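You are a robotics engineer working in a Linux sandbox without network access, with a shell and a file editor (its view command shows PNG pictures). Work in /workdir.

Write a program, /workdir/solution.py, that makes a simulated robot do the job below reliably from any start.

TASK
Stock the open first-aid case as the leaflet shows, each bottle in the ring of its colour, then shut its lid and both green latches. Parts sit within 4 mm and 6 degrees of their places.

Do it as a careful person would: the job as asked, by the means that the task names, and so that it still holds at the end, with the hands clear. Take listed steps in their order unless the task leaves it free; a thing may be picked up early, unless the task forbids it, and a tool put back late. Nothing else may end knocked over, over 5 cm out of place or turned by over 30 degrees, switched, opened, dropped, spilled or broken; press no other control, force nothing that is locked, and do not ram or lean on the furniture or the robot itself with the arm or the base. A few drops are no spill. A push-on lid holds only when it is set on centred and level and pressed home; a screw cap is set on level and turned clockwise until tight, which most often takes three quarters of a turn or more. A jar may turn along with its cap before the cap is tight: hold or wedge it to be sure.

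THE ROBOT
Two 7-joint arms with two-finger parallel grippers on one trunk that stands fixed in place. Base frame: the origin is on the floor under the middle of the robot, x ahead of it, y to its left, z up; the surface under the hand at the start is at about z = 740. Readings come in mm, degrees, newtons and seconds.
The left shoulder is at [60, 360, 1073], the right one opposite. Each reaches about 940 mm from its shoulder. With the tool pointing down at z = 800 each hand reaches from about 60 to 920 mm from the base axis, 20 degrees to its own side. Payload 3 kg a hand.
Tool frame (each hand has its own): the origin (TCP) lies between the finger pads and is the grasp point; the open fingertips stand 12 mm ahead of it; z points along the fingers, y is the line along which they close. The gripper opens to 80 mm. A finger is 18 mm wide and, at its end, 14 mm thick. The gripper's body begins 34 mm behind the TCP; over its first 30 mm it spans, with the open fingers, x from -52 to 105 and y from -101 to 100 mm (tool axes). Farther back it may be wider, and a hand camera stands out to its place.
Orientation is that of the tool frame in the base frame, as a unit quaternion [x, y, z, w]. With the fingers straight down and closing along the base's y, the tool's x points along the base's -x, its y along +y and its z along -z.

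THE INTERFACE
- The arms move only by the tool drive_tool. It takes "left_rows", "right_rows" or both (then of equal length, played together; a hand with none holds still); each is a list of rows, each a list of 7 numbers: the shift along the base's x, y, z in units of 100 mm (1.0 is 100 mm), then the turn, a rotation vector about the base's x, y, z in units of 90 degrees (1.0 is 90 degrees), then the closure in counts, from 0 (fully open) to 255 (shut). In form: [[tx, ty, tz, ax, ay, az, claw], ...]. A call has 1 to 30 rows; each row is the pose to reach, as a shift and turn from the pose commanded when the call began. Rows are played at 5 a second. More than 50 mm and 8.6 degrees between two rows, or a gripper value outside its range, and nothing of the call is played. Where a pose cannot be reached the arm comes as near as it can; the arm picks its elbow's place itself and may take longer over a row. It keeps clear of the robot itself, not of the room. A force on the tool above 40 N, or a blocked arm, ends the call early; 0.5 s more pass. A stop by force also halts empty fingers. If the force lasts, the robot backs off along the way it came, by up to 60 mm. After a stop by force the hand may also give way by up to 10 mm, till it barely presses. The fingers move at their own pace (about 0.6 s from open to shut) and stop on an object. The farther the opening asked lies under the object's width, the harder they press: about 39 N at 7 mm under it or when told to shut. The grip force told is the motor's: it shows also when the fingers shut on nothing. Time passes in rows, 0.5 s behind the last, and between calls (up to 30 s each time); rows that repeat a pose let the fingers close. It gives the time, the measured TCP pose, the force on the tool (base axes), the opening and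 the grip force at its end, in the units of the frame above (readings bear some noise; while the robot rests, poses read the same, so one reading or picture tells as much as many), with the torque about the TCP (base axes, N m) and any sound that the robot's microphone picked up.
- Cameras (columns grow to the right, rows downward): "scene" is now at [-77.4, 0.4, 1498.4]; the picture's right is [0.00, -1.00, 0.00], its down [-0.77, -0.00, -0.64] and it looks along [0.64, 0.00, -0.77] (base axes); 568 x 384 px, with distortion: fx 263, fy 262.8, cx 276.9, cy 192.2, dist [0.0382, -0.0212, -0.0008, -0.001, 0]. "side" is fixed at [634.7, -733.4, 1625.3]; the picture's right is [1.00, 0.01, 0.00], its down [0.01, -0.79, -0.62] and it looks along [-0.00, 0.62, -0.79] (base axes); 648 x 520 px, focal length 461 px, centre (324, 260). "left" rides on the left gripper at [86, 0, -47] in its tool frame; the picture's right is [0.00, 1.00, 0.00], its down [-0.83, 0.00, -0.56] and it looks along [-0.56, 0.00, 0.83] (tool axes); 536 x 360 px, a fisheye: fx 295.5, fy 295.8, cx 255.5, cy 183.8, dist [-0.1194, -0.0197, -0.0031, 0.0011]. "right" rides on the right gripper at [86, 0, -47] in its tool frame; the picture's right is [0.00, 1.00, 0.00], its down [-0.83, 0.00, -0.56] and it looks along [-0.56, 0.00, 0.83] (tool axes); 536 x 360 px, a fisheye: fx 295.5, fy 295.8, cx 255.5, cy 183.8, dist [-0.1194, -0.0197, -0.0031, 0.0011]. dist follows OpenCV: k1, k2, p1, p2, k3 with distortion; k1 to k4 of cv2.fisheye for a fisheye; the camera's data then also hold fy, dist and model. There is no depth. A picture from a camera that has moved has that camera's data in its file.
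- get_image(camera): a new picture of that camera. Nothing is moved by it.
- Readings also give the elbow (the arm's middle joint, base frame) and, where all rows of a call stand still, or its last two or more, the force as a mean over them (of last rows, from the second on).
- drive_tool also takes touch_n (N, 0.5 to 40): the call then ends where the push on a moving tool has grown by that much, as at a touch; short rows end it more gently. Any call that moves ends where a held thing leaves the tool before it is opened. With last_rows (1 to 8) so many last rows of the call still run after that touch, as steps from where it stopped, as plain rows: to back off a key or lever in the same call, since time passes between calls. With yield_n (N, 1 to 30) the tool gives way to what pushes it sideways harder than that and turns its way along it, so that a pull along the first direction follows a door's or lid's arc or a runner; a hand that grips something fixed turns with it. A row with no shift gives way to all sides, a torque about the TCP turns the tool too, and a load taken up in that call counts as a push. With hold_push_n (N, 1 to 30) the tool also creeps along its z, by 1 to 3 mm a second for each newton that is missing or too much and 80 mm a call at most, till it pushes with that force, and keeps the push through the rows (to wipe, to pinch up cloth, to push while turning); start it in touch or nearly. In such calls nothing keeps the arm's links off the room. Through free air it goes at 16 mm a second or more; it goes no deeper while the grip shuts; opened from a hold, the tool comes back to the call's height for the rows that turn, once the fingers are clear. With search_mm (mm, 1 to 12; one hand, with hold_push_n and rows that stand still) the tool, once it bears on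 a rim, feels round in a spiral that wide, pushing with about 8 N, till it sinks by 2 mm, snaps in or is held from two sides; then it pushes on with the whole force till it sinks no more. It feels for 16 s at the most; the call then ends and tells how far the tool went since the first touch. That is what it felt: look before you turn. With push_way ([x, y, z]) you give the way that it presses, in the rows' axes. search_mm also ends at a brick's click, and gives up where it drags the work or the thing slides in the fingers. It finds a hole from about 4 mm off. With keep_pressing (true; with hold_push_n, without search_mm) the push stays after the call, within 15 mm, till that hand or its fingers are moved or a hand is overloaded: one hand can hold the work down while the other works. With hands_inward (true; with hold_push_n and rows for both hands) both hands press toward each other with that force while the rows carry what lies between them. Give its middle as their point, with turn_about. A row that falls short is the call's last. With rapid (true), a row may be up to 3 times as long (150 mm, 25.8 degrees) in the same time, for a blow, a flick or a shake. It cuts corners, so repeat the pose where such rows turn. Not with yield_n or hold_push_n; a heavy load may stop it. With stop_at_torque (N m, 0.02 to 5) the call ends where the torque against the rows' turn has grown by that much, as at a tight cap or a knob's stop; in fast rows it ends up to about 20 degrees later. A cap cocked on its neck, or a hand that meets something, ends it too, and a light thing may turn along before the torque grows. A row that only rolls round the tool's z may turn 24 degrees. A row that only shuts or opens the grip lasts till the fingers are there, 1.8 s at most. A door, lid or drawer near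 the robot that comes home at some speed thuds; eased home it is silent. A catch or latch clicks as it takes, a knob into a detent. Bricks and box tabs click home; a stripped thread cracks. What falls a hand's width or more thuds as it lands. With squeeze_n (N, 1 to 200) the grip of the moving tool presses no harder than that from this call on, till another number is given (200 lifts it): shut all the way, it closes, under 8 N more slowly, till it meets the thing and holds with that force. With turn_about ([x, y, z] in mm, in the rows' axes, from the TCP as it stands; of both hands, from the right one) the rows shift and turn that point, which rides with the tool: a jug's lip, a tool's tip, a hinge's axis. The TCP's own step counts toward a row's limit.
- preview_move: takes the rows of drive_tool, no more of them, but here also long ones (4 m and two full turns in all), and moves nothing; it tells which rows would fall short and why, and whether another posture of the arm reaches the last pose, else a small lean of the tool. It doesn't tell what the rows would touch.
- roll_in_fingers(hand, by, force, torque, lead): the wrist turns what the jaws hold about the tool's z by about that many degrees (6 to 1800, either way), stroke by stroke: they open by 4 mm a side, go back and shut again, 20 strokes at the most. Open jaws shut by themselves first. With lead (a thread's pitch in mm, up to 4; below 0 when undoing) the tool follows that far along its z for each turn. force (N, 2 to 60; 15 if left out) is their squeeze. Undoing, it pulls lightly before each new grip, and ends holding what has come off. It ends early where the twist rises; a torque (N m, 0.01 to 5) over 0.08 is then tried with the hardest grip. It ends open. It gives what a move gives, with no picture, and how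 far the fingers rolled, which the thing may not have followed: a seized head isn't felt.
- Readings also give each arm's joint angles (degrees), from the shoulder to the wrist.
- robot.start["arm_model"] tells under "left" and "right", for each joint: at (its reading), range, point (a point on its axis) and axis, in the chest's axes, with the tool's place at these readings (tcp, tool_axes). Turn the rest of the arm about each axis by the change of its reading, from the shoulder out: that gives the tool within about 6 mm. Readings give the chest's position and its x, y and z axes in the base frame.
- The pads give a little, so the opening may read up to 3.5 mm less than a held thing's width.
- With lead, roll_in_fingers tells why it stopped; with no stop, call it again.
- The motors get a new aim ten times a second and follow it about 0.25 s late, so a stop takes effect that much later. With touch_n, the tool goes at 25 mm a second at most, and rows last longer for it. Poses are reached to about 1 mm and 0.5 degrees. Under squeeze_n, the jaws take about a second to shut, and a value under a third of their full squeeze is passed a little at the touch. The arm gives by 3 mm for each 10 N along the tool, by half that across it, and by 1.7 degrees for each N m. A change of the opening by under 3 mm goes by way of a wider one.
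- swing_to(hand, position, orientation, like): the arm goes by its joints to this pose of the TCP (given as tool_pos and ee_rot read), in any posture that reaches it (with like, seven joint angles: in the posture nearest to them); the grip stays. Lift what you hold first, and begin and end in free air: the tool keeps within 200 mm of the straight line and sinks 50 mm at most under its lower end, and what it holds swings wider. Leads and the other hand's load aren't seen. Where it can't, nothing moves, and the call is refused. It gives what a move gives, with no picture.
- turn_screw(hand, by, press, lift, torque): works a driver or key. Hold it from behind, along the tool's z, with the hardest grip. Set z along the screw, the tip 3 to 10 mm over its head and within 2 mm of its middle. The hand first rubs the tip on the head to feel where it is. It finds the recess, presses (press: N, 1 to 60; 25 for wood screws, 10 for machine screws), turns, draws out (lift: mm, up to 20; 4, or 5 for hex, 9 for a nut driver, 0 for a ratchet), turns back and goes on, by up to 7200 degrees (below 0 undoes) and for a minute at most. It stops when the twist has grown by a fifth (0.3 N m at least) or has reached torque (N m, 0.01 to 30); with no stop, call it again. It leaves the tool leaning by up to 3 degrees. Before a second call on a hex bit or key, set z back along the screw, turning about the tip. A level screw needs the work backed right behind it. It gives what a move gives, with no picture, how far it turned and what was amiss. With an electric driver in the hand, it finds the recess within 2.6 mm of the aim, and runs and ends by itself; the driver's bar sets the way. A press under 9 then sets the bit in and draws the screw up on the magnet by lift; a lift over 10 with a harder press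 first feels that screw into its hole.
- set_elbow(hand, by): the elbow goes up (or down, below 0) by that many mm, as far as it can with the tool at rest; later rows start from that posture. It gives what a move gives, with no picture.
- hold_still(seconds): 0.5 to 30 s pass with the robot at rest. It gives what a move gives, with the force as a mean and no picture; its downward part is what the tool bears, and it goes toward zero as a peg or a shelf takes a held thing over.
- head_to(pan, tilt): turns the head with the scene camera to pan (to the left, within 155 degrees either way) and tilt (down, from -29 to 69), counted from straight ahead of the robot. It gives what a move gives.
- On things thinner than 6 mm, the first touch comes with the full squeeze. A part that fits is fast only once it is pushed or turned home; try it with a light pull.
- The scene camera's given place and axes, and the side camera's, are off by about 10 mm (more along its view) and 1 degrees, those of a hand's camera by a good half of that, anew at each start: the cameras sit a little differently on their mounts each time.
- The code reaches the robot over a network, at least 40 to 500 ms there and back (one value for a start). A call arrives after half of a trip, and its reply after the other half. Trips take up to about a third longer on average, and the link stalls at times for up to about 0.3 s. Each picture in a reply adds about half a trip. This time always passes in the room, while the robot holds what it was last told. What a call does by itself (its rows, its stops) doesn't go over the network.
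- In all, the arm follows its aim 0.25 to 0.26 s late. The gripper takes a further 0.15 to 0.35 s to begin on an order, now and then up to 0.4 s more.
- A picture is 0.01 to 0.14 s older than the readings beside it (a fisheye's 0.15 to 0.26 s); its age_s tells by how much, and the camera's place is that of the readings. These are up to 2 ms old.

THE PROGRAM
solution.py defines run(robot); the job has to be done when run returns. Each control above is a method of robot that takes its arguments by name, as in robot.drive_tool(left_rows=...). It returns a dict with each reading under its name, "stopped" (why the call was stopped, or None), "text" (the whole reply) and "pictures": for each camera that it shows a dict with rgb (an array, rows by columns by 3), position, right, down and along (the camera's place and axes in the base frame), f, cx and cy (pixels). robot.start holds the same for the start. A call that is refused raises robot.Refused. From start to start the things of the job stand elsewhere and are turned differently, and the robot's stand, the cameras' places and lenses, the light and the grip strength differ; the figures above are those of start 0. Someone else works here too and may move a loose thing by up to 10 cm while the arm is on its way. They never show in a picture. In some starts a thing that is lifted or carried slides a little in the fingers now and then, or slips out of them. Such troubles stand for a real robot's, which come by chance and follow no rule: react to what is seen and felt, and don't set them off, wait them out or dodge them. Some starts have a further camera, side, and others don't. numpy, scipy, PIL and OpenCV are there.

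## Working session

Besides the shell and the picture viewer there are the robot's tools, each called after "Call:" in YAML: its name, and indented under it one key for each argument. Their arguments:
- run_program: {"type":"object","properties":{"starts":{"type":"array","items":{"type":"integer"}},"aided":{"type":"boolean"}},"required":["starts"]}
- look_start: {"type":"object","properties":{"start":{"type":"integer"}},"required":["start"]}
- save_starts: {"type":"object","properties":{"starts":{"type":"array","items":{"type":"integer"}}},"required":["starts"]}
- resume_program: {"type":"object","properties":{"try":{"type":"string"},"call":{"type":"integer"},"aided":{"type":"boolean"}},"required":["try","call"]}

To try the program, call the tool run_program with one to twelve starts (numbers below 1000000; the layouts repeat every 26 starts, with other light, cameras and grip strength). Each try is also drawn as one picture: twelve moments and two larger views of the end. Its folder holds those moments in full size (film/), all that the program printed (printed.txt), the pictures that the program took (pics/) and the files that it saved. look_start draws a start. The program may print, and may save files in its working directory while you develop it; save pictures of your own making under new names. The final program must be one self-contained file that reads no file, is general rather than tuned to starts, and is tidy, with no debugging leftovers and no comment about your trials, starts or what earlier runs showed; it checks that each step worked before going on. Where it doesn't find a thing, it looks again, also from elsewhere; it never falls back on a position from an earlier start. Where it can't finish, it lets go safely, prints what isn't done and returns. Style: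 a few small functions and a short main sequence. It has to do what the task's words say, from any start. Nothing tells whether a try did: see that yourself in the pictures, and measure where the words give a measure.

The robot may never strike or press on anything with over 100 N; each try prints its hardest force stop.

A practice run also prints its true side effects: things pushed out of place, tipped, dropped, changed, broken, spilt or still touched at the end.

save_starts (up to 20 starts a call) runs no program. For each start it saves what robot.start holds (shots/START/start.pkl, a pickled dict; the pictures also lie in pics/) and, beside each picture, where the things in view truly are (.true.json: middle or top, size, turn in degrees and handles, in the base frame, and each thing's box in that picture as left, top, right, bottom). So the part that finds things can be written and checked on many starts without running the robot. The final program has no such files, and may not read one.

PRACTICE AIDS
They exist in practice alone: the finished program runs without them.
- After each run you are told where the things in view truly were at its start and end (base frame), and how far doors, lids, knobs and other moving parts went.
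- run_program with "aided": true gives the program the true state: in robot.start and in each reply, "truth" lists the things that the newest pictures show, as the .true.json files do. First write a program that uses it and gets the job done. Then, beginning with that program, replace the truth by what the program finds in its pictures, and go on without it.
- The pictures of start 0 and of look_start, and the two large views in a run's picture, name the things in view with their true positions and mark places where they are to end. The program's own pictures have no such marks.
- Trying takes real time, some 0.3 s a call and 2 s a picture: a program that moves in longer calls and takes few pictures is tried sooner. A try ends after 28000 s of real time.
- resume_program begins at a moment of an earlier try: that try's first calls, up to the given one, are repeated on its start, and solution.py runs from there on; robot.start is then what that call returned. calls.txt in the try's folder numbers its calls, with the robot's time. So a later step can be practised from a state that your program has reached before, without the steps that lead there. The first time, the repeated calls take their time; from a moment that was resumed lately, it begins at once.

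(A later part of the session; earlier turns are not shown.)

```bash
cd /workdir && cat mk.sh && cat z_dev.py && wc -l src/*.py && ls runs | tail -20
```

```text
cd /workdir; cat src/*.py z_dev.py > solution.py; python -c "import ast;ast.parse(open('solution.py').read())"; python -m pyflakes solution.py 2>/dev/null | head


import pickle,time,traceback
np.set_printoptions(suppress=True,precision=1,linewidth=200)
DEV=dict(rec=[],t=0,truth={},bad=0,lines=[],call=0)
class Counted:
    def __init__(s,r): s.r=r;s.start=r.start;s.Refused=r.Refused
    def __getattr__(s,n): DEV['call']+=1;return getattr(s.r,n)
def fmt(a):
    if isinstance(a,np.ndarray): return '['+' '.join(f'{x:.1f}' for x in a)+']'
    return f'{a:.2f}' if isinstance(a,(float,np.floating)) else str(a)
def log(tag,part,views,*a):
    if tag=='world': DEV['w']=part;return
    w=DEV['w'];e=''
    if DEV['truth'] and tag in('spot','insp','over','down','load','seek') and part.offset is not None:
        ws=part.name.split();c=[t for t in DEV['truth'] if all(x in t['name'] for x in ws)]
        m=moved(part.pose,(0,2.5,40)) if part.name=='case' else part.middle
        if c and tag not in('over','down'): e=' err'+fmt(min((m-t['centre'] for t in c),key=norm))
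    line=f"{DEV['t']:.0f}s #{len(DEV['rec'])} {tag} {part.name} "+' '.join(map(fmt,a))+e;DEV['lines'].append(line)
    parts=[w.case,w.rack,w.lid,*w.latches,*w.items]
    DEV['rec'].append(dict(line=line,tag=tag,idx=parts.index(part) if part in parts else None,views=[v.meta for v in views],poses=[None if p.offset is None else p.pose for p in parts] if w.case.offset is not None else None,
        lost=[p.lost for p in parts],bases=[parts.index(p.base) if p.base in parts else getattr(p.base,'side',None) for p in parts],arms=[(x.posture,x.pose,x.width,x.mount,x.white) for x in w.arms],truth=DEV['truth'],lid=(w.lid_angle,w.latch_angles),call=DEV['call'],aims=[(x.aim,x.claw) for x in w.arms]))
    if tag.isupper() and not DROP and line.split(' ',2)[2]!=DEV.get('last'): print(line[:110].replace('TROUBLE case','!'));DEV['last']=line.split(' ',2)[2]
    if tag in('TROUBLE','seek'):
        DEV['bad']+=1
        if DEV['bad']>MAXBAD: raise RuntimeError('dev stop')
MAXBAD=32;MAXREAL=2400
_note=Arm.note
def note(self,reply):
    DEV['t']=reply['time_s']
    for l in reply['text'].splitlines():
        if l.startswith('heard'): DEV['lines'].append(f"{DEV['t']:.0f}s {l}")
    if reply['stopped']: DEV['lines'].append(f"{DEV['t']:.0f}s stopped: {reply['stopped']} w={reply[self.side+'_gripper_width']} at {reply[self.side+'_tool_pos']}")
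    return _note(self,reply)
Arm.note=note
def look(self):
    self.note(self.robot.hold_still(seconds=0.5));r=self.robot.get_image(camera=self.side);DEV['truth']=r.get('truth') or {}
    p=r['pictures'][self.side];view=View(p,self);view.meta=dict(pic=p,side=self.side,pose=self.pose,width=self.width,other=(self.other.pose,self.other.width),t=DEV['t']);self.pose=view.tool
    DEV.setdefault('views',[]).append(view.meta);return view
Arm.look=look
DROP=0.0
def inject(arm,goal):
    it=arm.held
    if it is None or not DROP: DEV['carry']=None;return
    if 'rng' not in DEV:
        DEV['rng']=np.random.default_rng(int(abs(np.array(arm.robot.start['left_ft_force']+arm.robot.start['right_tool_pos'])@[1e4,1e5,1e6,10,100,1000]))+SEED);DEV['first']=DEV['rng'].choice(FIRSTS)
    rng=DEV['rng']
    if DEV.get('carry') is not it:
        DEV['carry']=it;DEV['count']=rng.integers(2,10) if DEV['w'].items.index(it)>=DEV['first'] and rng.random()<DROP and it not in DEV.setdefault('dropped',[]) else -1
    DEV['count']-=1
    if DEV['count']==0:
        DEV['dropped'].append(it);v=step_to(arm.aim,goal)[:3];v=unit(v)*min(norm(v)/6,12)
        if v[2]<0: v[2]=0
        log('drop',it,[],it.middle-UP*TABLE,moved(inv(DEV['w'].case.pose),it.middle))
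        arm.claw=255*max(1-(arm.width+7)/80,0);_drive(arm,shift(*v*3)@arm.aim,pace=max(norm(v),1),rest=6);arm.claw=255.0;_drive(arm,rest=4)
        if not holds(arm,it.width): raise Trouble('dropped '+it.name)
_drive,_swing=Arm.drive,Arm.swing
def drive(self,*g,**k):
    if g and (self.held or not self.other.held): inject(self,g[-1])
    return _drive(self,*g,**k)
def swing(self,q,insist):
    if self.held: inject(self,self.chain.tool(q))
    return _swing(self,q,insist)
Arm.drive,Arm.swing=drive,swing
DROP=0.55;SEED=0;FIRSTS=[0,0,2,4,5,9,10,12]
_run=run
def run(robot):
    t0=time.time();c0=time.process_time()
    import signal
    def late(*a): raise TimeoutError('dev time')
    try: signal.signal(signal.SIGALRM,late);signal.alarm(MAXREAL)
    except Exception as e: print('no alarm',e)
    try: _run(Counted(robot))
    except RuntimeError as e: print(e)
    except Exception: print("".join(l for l in traceback.format_exc().splitlines(True) if "^^" not in l)[-450:])
    w=DEV['w'];print('END',round(DEV['t']),'real',round(time.time()-t0),'cpu',round(time.process_time()-c0),'open:',[i.name for i in w.items if not i.seated][:3])
    open('log.txt','w').write('\n'.join(DEV['lines'])+'\n');pickle.dump(dict(rec=DEV['rec'],views=DEV.get('views'),furniture=w.furniture,worktop=w.worktop,start={k:v for k,v in DEV.get('start',robot.start).items() if k!='pictures'}),open('rec.pkl','wb'))
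    93 src/a_geometry.py
   290 src/b_parts.py
    87 src/c_kin.py
   208 src/d_arm.py
   198 src/e_view.py
   173 src/f_find.py
   280 src/g_plan.py
   300 src/h_world.py
    78 src/i_way.py
   418 src/j_handle.py
   157 src/k_stock.py
   102 src/l_shut.py
    75 src/m_main.py
  2459 total
025_start31
025_start33
025_start35
025_start37
025_start41
025_start42
025_start44
025_start46
025_start47
026_start0
027_start30
027_start32
027_start33
027_start34
027_start36
027_start37
027_start38
027_start39
027_start44
027_start47
```

```bash
cd /workdir && cat src/j_handle.py
```

```text
# ---------------------------------------------------------------- handling one item

IN_HAND = np.array([4, 0.3, 4, 0.4, 4, 0.4])
MEETING_GAP = 150
SLIDES = list(product((0, 6, 12, 18, -6, -12, -18), (0, 8, -8, 16, -16)))


def flat_freedom(part):
    upright = part.round and abs(part.pose[2, 2]) > 0.5
    return FLAT * [1, 1, 1, 1, 1, 0.001 if upright else 1]


def spot(world, part, views, tries=ANEW, enough=0.2):
    """Measures anew a part that rests on something. Tells whether it is still about where it was."""
    guess, others = world.stand_in(part)
    score = track(guess, views, others, flat_freedom(part), tries=tries) * agreement(guess, views, others) ** 0.5
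    if score >= enough:
        part.pose, guess.pose = guess.pose, part.pose
    log("spot", part, views, score, step_to(guess.pose, part.pose))
    return score >= enough


def in_sight(world, part, view):
    """Whether a picture should show a good deal of a part."""
    return len(view.edges(part, world.solids(part) + [world.lid])[0]) > min(0.6 * len(part.shape.rims), 60)


def watch_table(world, view, *but):
    """Marks as lost the items on the table that a picture should show and doesn't."""
    for item in world.items:
        if not item.lost and item.base is None and item not in but and norm(view.eye - item.middle) < 350:
            if in_sight(world, item, view):
                score = agreement(item, [view], world.solids(item) + [world.lid])
                if score < 0.3:
                    log("watch", item, [view], score)
                item.lost = score < 0.05


def watch_hosts(world, item, views, tries=ANEW):
    """Measures anew what an item is to go into."""
    for host in dict.fromkeys([world.case, item.host]):
        if any(in_sight(world, host, view) for view in views):
            if not spot(world, host, views, tries if host is world.case else STILL) and tries is not STILL:
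                world.case.lost = True
                raise Trouble(f"the {host.name} is not where it was")


def fit_load(world, arm, views, far=False):
    """The share of the held item's edges that the pictures show, and its pose: sought near where it was,
    or as far as it may have slid and turned in the fingers."""
    item, others, axes = arm.held, world.solids(arm.held), arm.pose[:3, :3]
    starts, fits = [item.pose], []
    if far:
        hunt = Hunt(views, item.shape, others)
        starts += hunt.guesses(item.centred, (20, 0, 20, 0, 25, 0), axes, 3)
        starts += [arm.pose @ shift(*axes[2] * [-sunk, 0, -sunk]) @ turn(y=turned) @ item.offset for sunk, turned in SLIDES]
    for start in starts:
        guess = copy(item)
        guess.pose = start
        share = track(guess, views, others, IN_HAND, axes) - min(item.gap_to(guess.pose) / 80, 0.08)
        fits.append((share + (hunt.gain(guess.pose) if far else 0), share, guess.pose))
    _, share, pose = max(fits, key=lambda fit: fit[0])
    log("load", item, views, fits[0][1], share, step_to(item.offset, inv(arm.pose) @ pose))
    return share, pose


def holds(arm, width):
    return abs(arm.width + 1 - width) < min(4, width * 0.6)


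def come_to(world, arm, part, grip, approach):
    """Brings the tool to a grip on a part, looking at the part on the way in."""
    travel(world.space(arm), approach.postures[0])
    planned = part.centred
    for step in approach.shifts:
        arm.move(shift(*step) @ part.pose @ grip, pace=5, rest=1, touch_n=5)
        view = arm.look()
        part.lost = not spot(world, part, [view])
        watch_table(world, view, part)
        if part.lost or norm(step_to(planned, part.centred)) > 7:
            raise Trouble(f"the {part.name} is not where it was")
    arm.move(part.pose @ grip, pace=3, rest=2, touch_n=4)


def take_hold(world, arm, item, grip):
    """Shuts the fingers on an item, and notes how it sits in them. Tells whether they have it."""
    arm.jaws(0)
    view = arm.look()
    if not holds(arm, grip.width):
        log("missed", item, [view], arm.width)
        arm.jaws(pick_opening(grip.width))
        return False
    seen = inv(arm.pose) @ item.pose
    meant = min((inv(twin @ grip.pose) for twin in item.twins), key=lambda pose: norm(step_to(pose, seen)))
    item.pose = arm.pose @ nudged(meant, step_to(meant, seen) * [1, 0, 1, 0, 1, 0])
    item.imprint, arm.held = view.imprint(item, world.solids(item)), item
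    item.put_on(arm)
    item.width, item.seated, item.tries, item.shoves = grip.width, False, 0, 0
    log("grip", item, [view], arm.width, step_to(meant, seen), len(item.imprint[0]))
    return True


def pick_up(world, arm, item, grip, approach):
    arm.jaws(pick_opening(grip.width))
    come_to(world, arm, item, approach.twin @ grip.pose, approach)
    item.lost = not take_hold(world, arm, item, grip)
    if item.lost:
        raise Trouble(f"the fingers missed the {item.name}")
    first, *rest = [shift(*step) @ arm.aim for step in approach.shifts[::-1]]
    arm.move(first, pace=4)
    arm.move(*rest, pace=10)


def entry_height(space, item, goal):
    """How far above a pose an item that is lowered first comes close to anything."""
    near = space.points[space.tree.query_ball_point(moved(goal, item.shape.middle), norm(item.shape.size) / 2 + 70)]
    return next((height for height in range(90, 0, -2)
                 if item.shape.distance(moved(inv(shift(z=height) @ goal), near)).min() < 3.2), 0)


def side_poses(world, arm):
    """The poses from which the other arm's camera would see a held item from its side, best first."""
    item, helper = arm.held, arm.other
    screens = [Part("hand", hand_shape(item.width), arm.pose), world.case, *world.latches]
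    rims = moved(item.pose, item.shape.rims[::4, :3])

    def worth(pose):
        eye, along = (pose @ helper.mount)[:3, [3, 2]].T
        clear = ~np.any([part.hides(eye, rims) for part in screens], axis=0) * (1 - world.lid.hides(eye, rims) / 2)
        broadside = abs(unit(eye - item.middle) @ arm.pose[:3, 1])
        return clear.mean() * broadside * (angle(along, item.middle - eye) < 22) * 300 / norm(eye - item.middle)

    toward = np.degrees(np.arctan2(*(item.middle - helper.chain.shoulder)[1::-1]))
    poses = [helper.looking(item.middle, toward + aside, dip, distance)
             for distance, dip, aside in product((280, 340, 400), (45, 32), range(-100, 101, 20))]
    rated = [(worth(helper.pose) * 1.5, helper.pose)] + [(worth(pose), pose) for pose in poses]
    return [pose for value, pose in sorted(rated, key=lambda pair: -pair[0]) if value > 0.06]


def side_views(world, arm):
    """A picture of what an arm holds, taken by the other arm and lined up on the case; none if there is no way to."""
    helper, known = arm.other, world.case.pose
    try:
        go_to(world.space(helper), side_poses(world, arm))
    except Trouble:
        return []
    view = helper.look()
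    if in_sight(world, world.case, view):
        world.case.lost = not spot(world, world.case, [view], enough=0.12)
        log("side", arm.held, [view], step_to(known, world.case.pose))
        if world.case.lost:
            raise Trouble("the case is not where it was")
        if world.case.gap_to(known) < 4:
            view.tool, world.case.pose = known @ inv(world.case.pose) @ view.tool, known
    return [view]


def watch_load(world, arm, tries=STILL):
    """Measures the held item's hosts, and how it sits in the fingers. The other arm looks too if the item
    seems to have slid, is too thin to tell, or hides the case."""
    item, views, hides = arm.held, [arm.look()], arm.held is world.tray
    if not holds(arm, item.width):
        raise Trouble(f"the {item.name} has slipped out")
    if not hides:
        watch_hosts(world, item, views, tries)
    if item.width < 5:
        views = []
    else:
        share, pose = fit_load(world, arm, views)
        if share > 0.5 and item.gap_to(pose) < 1.5:
            item.pose = pose if len(item.imprint[0]) > 600 else item.pose
            if hides and tries is not STILL:
                side_views(world, arm)
            return
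    sides = side_views(world, arm)
    share, pose = fit_load(world, arm, views + sides, far=True) if views + sides else (0, item.pose)
    if share > 0.3:
        item.pose, item.imprint = pose, None
        item.imprint = views and views[0].imprint(item, world.solids(item))


def way_off(arm, tare):
    """Presses the held item a little on what it has met, and gives a small level step away from that."""
    arm.drive(shift(z=-0.8) @ arm.aim, rest=1)
    force, torque = arm.weigh() - tare
    foot = UP * (arm.held.skin[:, 2].min() - arm.pose[2, 3]) / 1000
    away = force - np.cross(UP, torque - np.cross(foot, force)) / 0.08
    log("met", arm.held, [], (inv(arm.held.host.pose) @ arm.held.pose)[:3, 3], *[row @ arm.held.host.pose[:3, :3] for row in (force, torque * 10, away)])
    return np.r_[unit(away[:2]) * 0.7, 0, 0, 0, np.clip(torque[2] * 4, -0.2, 0.2)] * (norm(force) > 0.5)


def feel_down(arm, goal, entry):
    """Lowers the tool toward a goal, slowly round the height of entry. Where the held item meets
    something it is eased off that. Gives how far aside the goal was moved for it."""
    tare, aside = arm.weigh(), np.zeros(6)
    for _ in range(5):
        end, height = nudged(goal, aside), (arm.aim - goal)[2, 3]
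        if not arm.drive(shift(z=np.clip(entry - 9, 0, max(height - 5, 0))) @ end, pace=0.6, touch_n=1.6):
            arm.drive(end, pace=2, rest=1, touch_n=3)
        height = (arm.pose - goal)[2, 3]
        if height < 3.5 or not holds(arm, arm.held.width):
            break
        aside += way_off(arm, tare)
        arm.move(shift(z=height + 2) @ end, shift(z=height + 2) @ nudged(goal, aside), pace=1, rest=4)
    return aside


def insert(world, arm, berth):
    """Lowers the held item into its host, till the pictures show it where it can be let go."""
    item, planned, aside = arm.held, arm.held.offset, np.zeros(6)

    def over(height):
        return shift(z=height) @ nudged(item.host.pose @ berth @ inv(item.offset), aside)

    watch_load(world, arm, LIKELY_STILL)
    entry = entry_height(world.space(arm), item, item.host.pose @ berth)
    for _ in range(4):
        release = release_height(world.space(arm), item, item.width, item.host.pose @ berth @ inv(item.offset))
        if not release or norm(step_to(planned, item.offset)[3:]) > 5:
            raise Trouble(f"the grip on the {item.name} no longer suits")
        top, end = max(entry, release[0]), release[0] or -1
        arm.move(over(top + 4), pace=5, rest=2, touch_n=3)
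        watch_load(world, arm)
        arm.move(over(top + 3), pace=1, rest=3, touch_n=3)
        aside += feel_down(arm, over(end), entry - end)
        watch_load(world, arm)
        log("down", item, [], entry, end, aside, (arm.pose - over(end))[2, 3], item.gap_to(over(end) @ item.offset))
        if (item.skin - moved(over(release[0]) @ item.offset, item.shape.skin))[:, 2].max() < 5:
            return
        arm.move(shift(z=4) @ arm.aim, pace=2)
    raise Trouble(f"the {item.name} does not go in")


def let_go(world, arm):
    """Opens the fingers as far as there is room, and lifts them clear."""
    item, space = arm.held, world.space(arm)
    item.put_on(None)
    arm.held = None
    arm.jaws(item.width + next((more for more in (14, 8) if space.with_hand(item.width + more).hand_room(arm.pose) > 1.5), RELEASE))
    arm.move(shift(z=30) @ arm.aim, pace=4)


def inspect(world, item, views):
    """Measures an item that should rest in its host: level on its seat, or else higher or tilted.
    It is lost if it is not about there."""
    others, seat, fits = world.solids(item), item.pose, []
    for height, freedom, bonus in [(0, flat_freedom(item), 0.15), *[(height, LOOSE, 0) for height in range(0, 25, 6)]]:
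        item.pose = shift(z=height) @ seat
        fits.append((track(item, views, others, freedom) + bonus, item.pose))
        if fits[0][0] > 0.7:
            break
    share, item.pose = max(fits, key=lambda fit: fit[0])
    item.lost = share < 0.4 or agreement(item, views, others) < 0.1
    item.check_seat()
    log("insp", item, views, fits[0][0] - 0.15, share, step_to(inv(item.host.pose) @ seat, item.offset), item.miss(), agreement(item, views, others))


def put_in(world, arm, approach):
    """Takes the held item to its seat, and looks at how it sits there."""
    item = arm.held
    item.tries += 1
    travel(world.space(arm), approach.postures[0])
    insert(world, arm, approach.twin)
    let_go(world, arm)
    item.base, item.offset = item.host, approach.twin
    views = [arm.look()]
    arm.move(shift(z=45) @ arm.aim, pace=12)
    views.append(arm.look())
    watch_hosts(world, item, views)
    inspect(world, item, views)
    if item.seated:
        item.offset = approach.twin


def spare_spots(world, arm, item, lies, taken):
    """Free spots on the table well within an arm's reach, the roomiest and nearest first, each
    with those of some ways to lie for which it has room."""
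    spots = table_grid([(260, -500), (820, 560)], cell=20).reshape(-1, 3)
    things = cKDTree(np.vstack([world.space(arm, item).points[::3], *taken])[:, :2])
    rooms = things.query(spots[:, :2])[0] - np.median(item.shape.size) / 2
    reaches = norm((spots - arm.chain.shoulder)[:, :2], axis=1)
    costs = norm(spots - item.middle, axis=1) / 8 - np.minimum(rooms, 40 + item.shape.size.max() / 2) + np.maximum(reaches - 680, 0)
    fit = (rooms > 10) & (reaches > 300) & (reaches < 770) & world.on_table(spots, item.shape.size.max() / 2 + 40)
    for spot in spots[fit][np.argsort(costs[fit])]:
        roomy = [lie for lie in lies if things.query((moved(lie, item.shape.rims[::3, :3]) + spot)[:, :2])[0].min() > 10]
        if roomy:
            yield shift(*spot), roomy


def set_aside(world, arm, taken=()):
    """Sets the held item down on a free spot of the table, off some points that are taken; upright if the grip allows."""
    item, space, hanging = arm.held, world.space(arm), downward() @ arm.held.offset
    height = max(-moved(hanging, item.shape.skin)[:, 2].min(), 12.5)
    lies = stances(item, item.grip) or [twin @ shift(z=height) @ hanging for twin in ROUND]
    for frame, roomy in islice(spare_spots(world, arm, item, lies, taken), 25):
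        approach = plan_place(space, item, item.grip, frame, roomy)
        if approach:
            travel(space, approach.postures[0])
            watch_load(world, arm)
            pose = frame @ approach.twin @ item.grip.pose
            if not arm.drive(shift(z=6) @ pose, pace=5, touch_n=4):
                arm.drive(shift(z=-2) @ pose, pace=1.5, touch_n=3)
            let_go(world, arm)
            item.pose = frame @ approach.twin
            return
    raise Trouble(f"there is no free spot for the {item.name}")


def plan_meeting(spaces, tools):
    """The cost for two arms to come straight ahead to two tool poses, and the postures that they start from."""
    cost, paths = 0, []
    for space, tool in zip(spaces, tools):
        back = tool @ shift(z=-MEETING_GAP)
        starts = best_postures(space, back) if min(space.hand_room(tool), space.hand_room(back)) >= AMPLE else []
        paths.append(space.arm.chain.follow(starts[0][1], tool) if starts else None)
        if paths[-1] is None or space.link_room(paths[-1]).min() < 10:
            return np.inf, None
        cost += space.arm.awkwardness(paths[-1]).max() + (tool[2, 3] - TABLE) / 200
    room = min(space.beside(other[-1]).link_room(own[0])[0] for space, own, other in zip(spaces, paths, paths[::-1]))
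    return cost if room > 12 else np.inf, [path[0] for path in paths]


def plan_handover(world, giver):
    """The grip that the other hand is to take on a held item, the item's pose for that, and the arms' postures before."""
    item, chance = giver.held, giver.chance
    spaces = world.space(giver), world.space(giver.other, item)
    grips = [grip._replace(cost=grip.cost + plan_place(spaces[1], item, grip, item.host.pose, item.berths, 30).cost)
             for grip in islice(second_grips(spaces[1], item, item.grip), 30)]
    meetings = []
    for grip in sorted(grips, key=lambda grip: grip.cost)[:4] * 600:
        place = chance.uniform((380, -150, TABLE + 180), (620, 150, TABLE + 450))
        pose = posed(Rotation.random(None, chance).as_matrix(), place)
        tools = pose @ item.grip.pose, pose @ grip.pose
        if all(tool[2, 2] < 0.15 and tool[1, 2] * space.arm.mirror > 0.2 for space, tool in zip(spaces, tools)):
            cost, postures = plan_meeting(spaces, tools)
            meetings += [(cost + grip.cost, grip, pose, postures)] if cost < HOPELESS else []
    log("meet", item, [], len(grips), len(meetings), min([meeting[0] for meeting in meetings], default=0))
    return min(meetings, key=lambda meeting: meeting[0])[1:] if meetings else None


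def hand_over(world, giver, grip, pose, postures):
    """Passes the held item to the other hand."""
    item, taker, views = giver.held, giver.other, []
    taker.jaws(pick_opening(grip.width))
    travel(world.space(giver), postures[0])
    giver.move(pose @ item.grip.pose, pace=15)
    travel(world.space(taker), postures[1])
    for back in (MEETING_GAP, 60):
        taker.move(item.pose @ grip.pose @ shift(z=-back), pace=8, touch_n=5)
        views.append(taker.look())
    share, pose = fit_load(world, giver, views + [giver.look()], far=item.shape.size.min() > 5)
    item.pose, opening = pose if share > 0.3 else item.pose, pick_opening(item.width)
    leaver = taker
    if holds(giver, item.width) and not taker.drive(item.pose @ grip.pose @ shift(z=-30), item.pose @ grip.pose, pace=3, rest=2, touch_n=4):
        if take_hold(world, taker, item, grip):
            giver.held, leaver = None, giver
            giver.jaws(opening)
    leaver.move(leaver.aim @ shift(z=-MEETING_GAP), pace=8)
    if leaver is taker:
        raise Trouble(f"the {item.name} did not change hands")


def slide_case(world, goal, arm, approach):
    """Pinches the case's front wall and slides it over the table."""
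    arm.jaws(WALL_OPENING)
    come_to(world, arm, world.case, approach.twin, approach)
    arm.jaws(0)
    world.case.put_on(arm)
    stopped = arm.drive(*[pose @ approach.twin for pose in slide_path(world.case.pose, goal)], pace=5, rest=2, touch_n=25)
    world.case.put_on(None)
    log("slid", world.case, [], arm.width, stopped)
    arm.jaws(WALL_OPENING)
    arm.move(shift(z=90) @ arm.aim, pace=8)
    world.case.lost = not spot(world, world.case, [arm.look()])


def plan_drag(space, item, goal):
    """The approach by which a fingertip can press on an item and follow it to a goal, and the opening for that."""
    shape = item.shape
    tops = shape.skin[shape.normals @ item.pose[2, :3] > 0.98]
    spots = np.array([tops[near].mean(0) for near in cKDTree(tops).query_ball_point(tops[::len(tops) // 24 + 1], 12)])
    middle = shape.middle + item.pose[2, :3] * shape.size / 2
    for points, opening, pitch in [([middle], 0, 0), (spots, 0, 0), (spots, 80, 0), (spots, 0, 20), (spots, 0, 40)]:
        hand, options = space.with_hand(opening), []
        for point, twin in product(moved(item.pose, points), ROUND):
            pose = shift(*point) @ twin @ downward(0, pitch) @ shift(0, opening * 0.58, -12)
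            pose = shift(z=point[2] + 3 - lowest(hand.fingers, pose)) @ pose
            room = min(hand.hand_room(pose), hand.hand_room(goal @ inv(item.pose) @ pose))
            if room > 3.5 and hand.clears(moved(inv(pose), item.skin)):
                options.append((tightness(room) + norm(point - item.middle) / 15, pose, inv(item.pose) @ pose))
        approach = best_approach(hand, hand, options, lambda _: [(0, [UP * 60]), (1, [UP * 25])], HOPELESS)
        if approach:
            break
    return approach, opening


def drag(world, arm, item, step):
    """Presses a fingertip on an item and draws it along by a step. Tells whether there was a way to."""
    motion = nudged(item.centred, step) @ inv(item.centred)
    approach, opening = plan_drag(world.space(arm, item), item, motion @ item.pose)
    if approach:
        park(world, arm.other)
        arm.jaws(opening)
        item.shoves += 1
        come_to(world, arm, item, approach.twin, approach)
        arm.drive(shift(z=-6) @ arm.aim, pace=0.7, touch_n=3)
        stopped = arm.drive(motion @ shift(z=-2) @ arm.pose, pace=max(norm(step) / 15, 1), rest=2)
        log("drag", item, [], step, stopped)
        item.nudge(step)
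        arm.move(shift(*approach.shifts[0]) @ arm.aim, pace=8)
        views = [arm.look()]
        if item.base:
            watch_hosts(world, item, views)
        item.lost = not spot(world, item, views)
        item.check_seat()
    return bool(approach)
```

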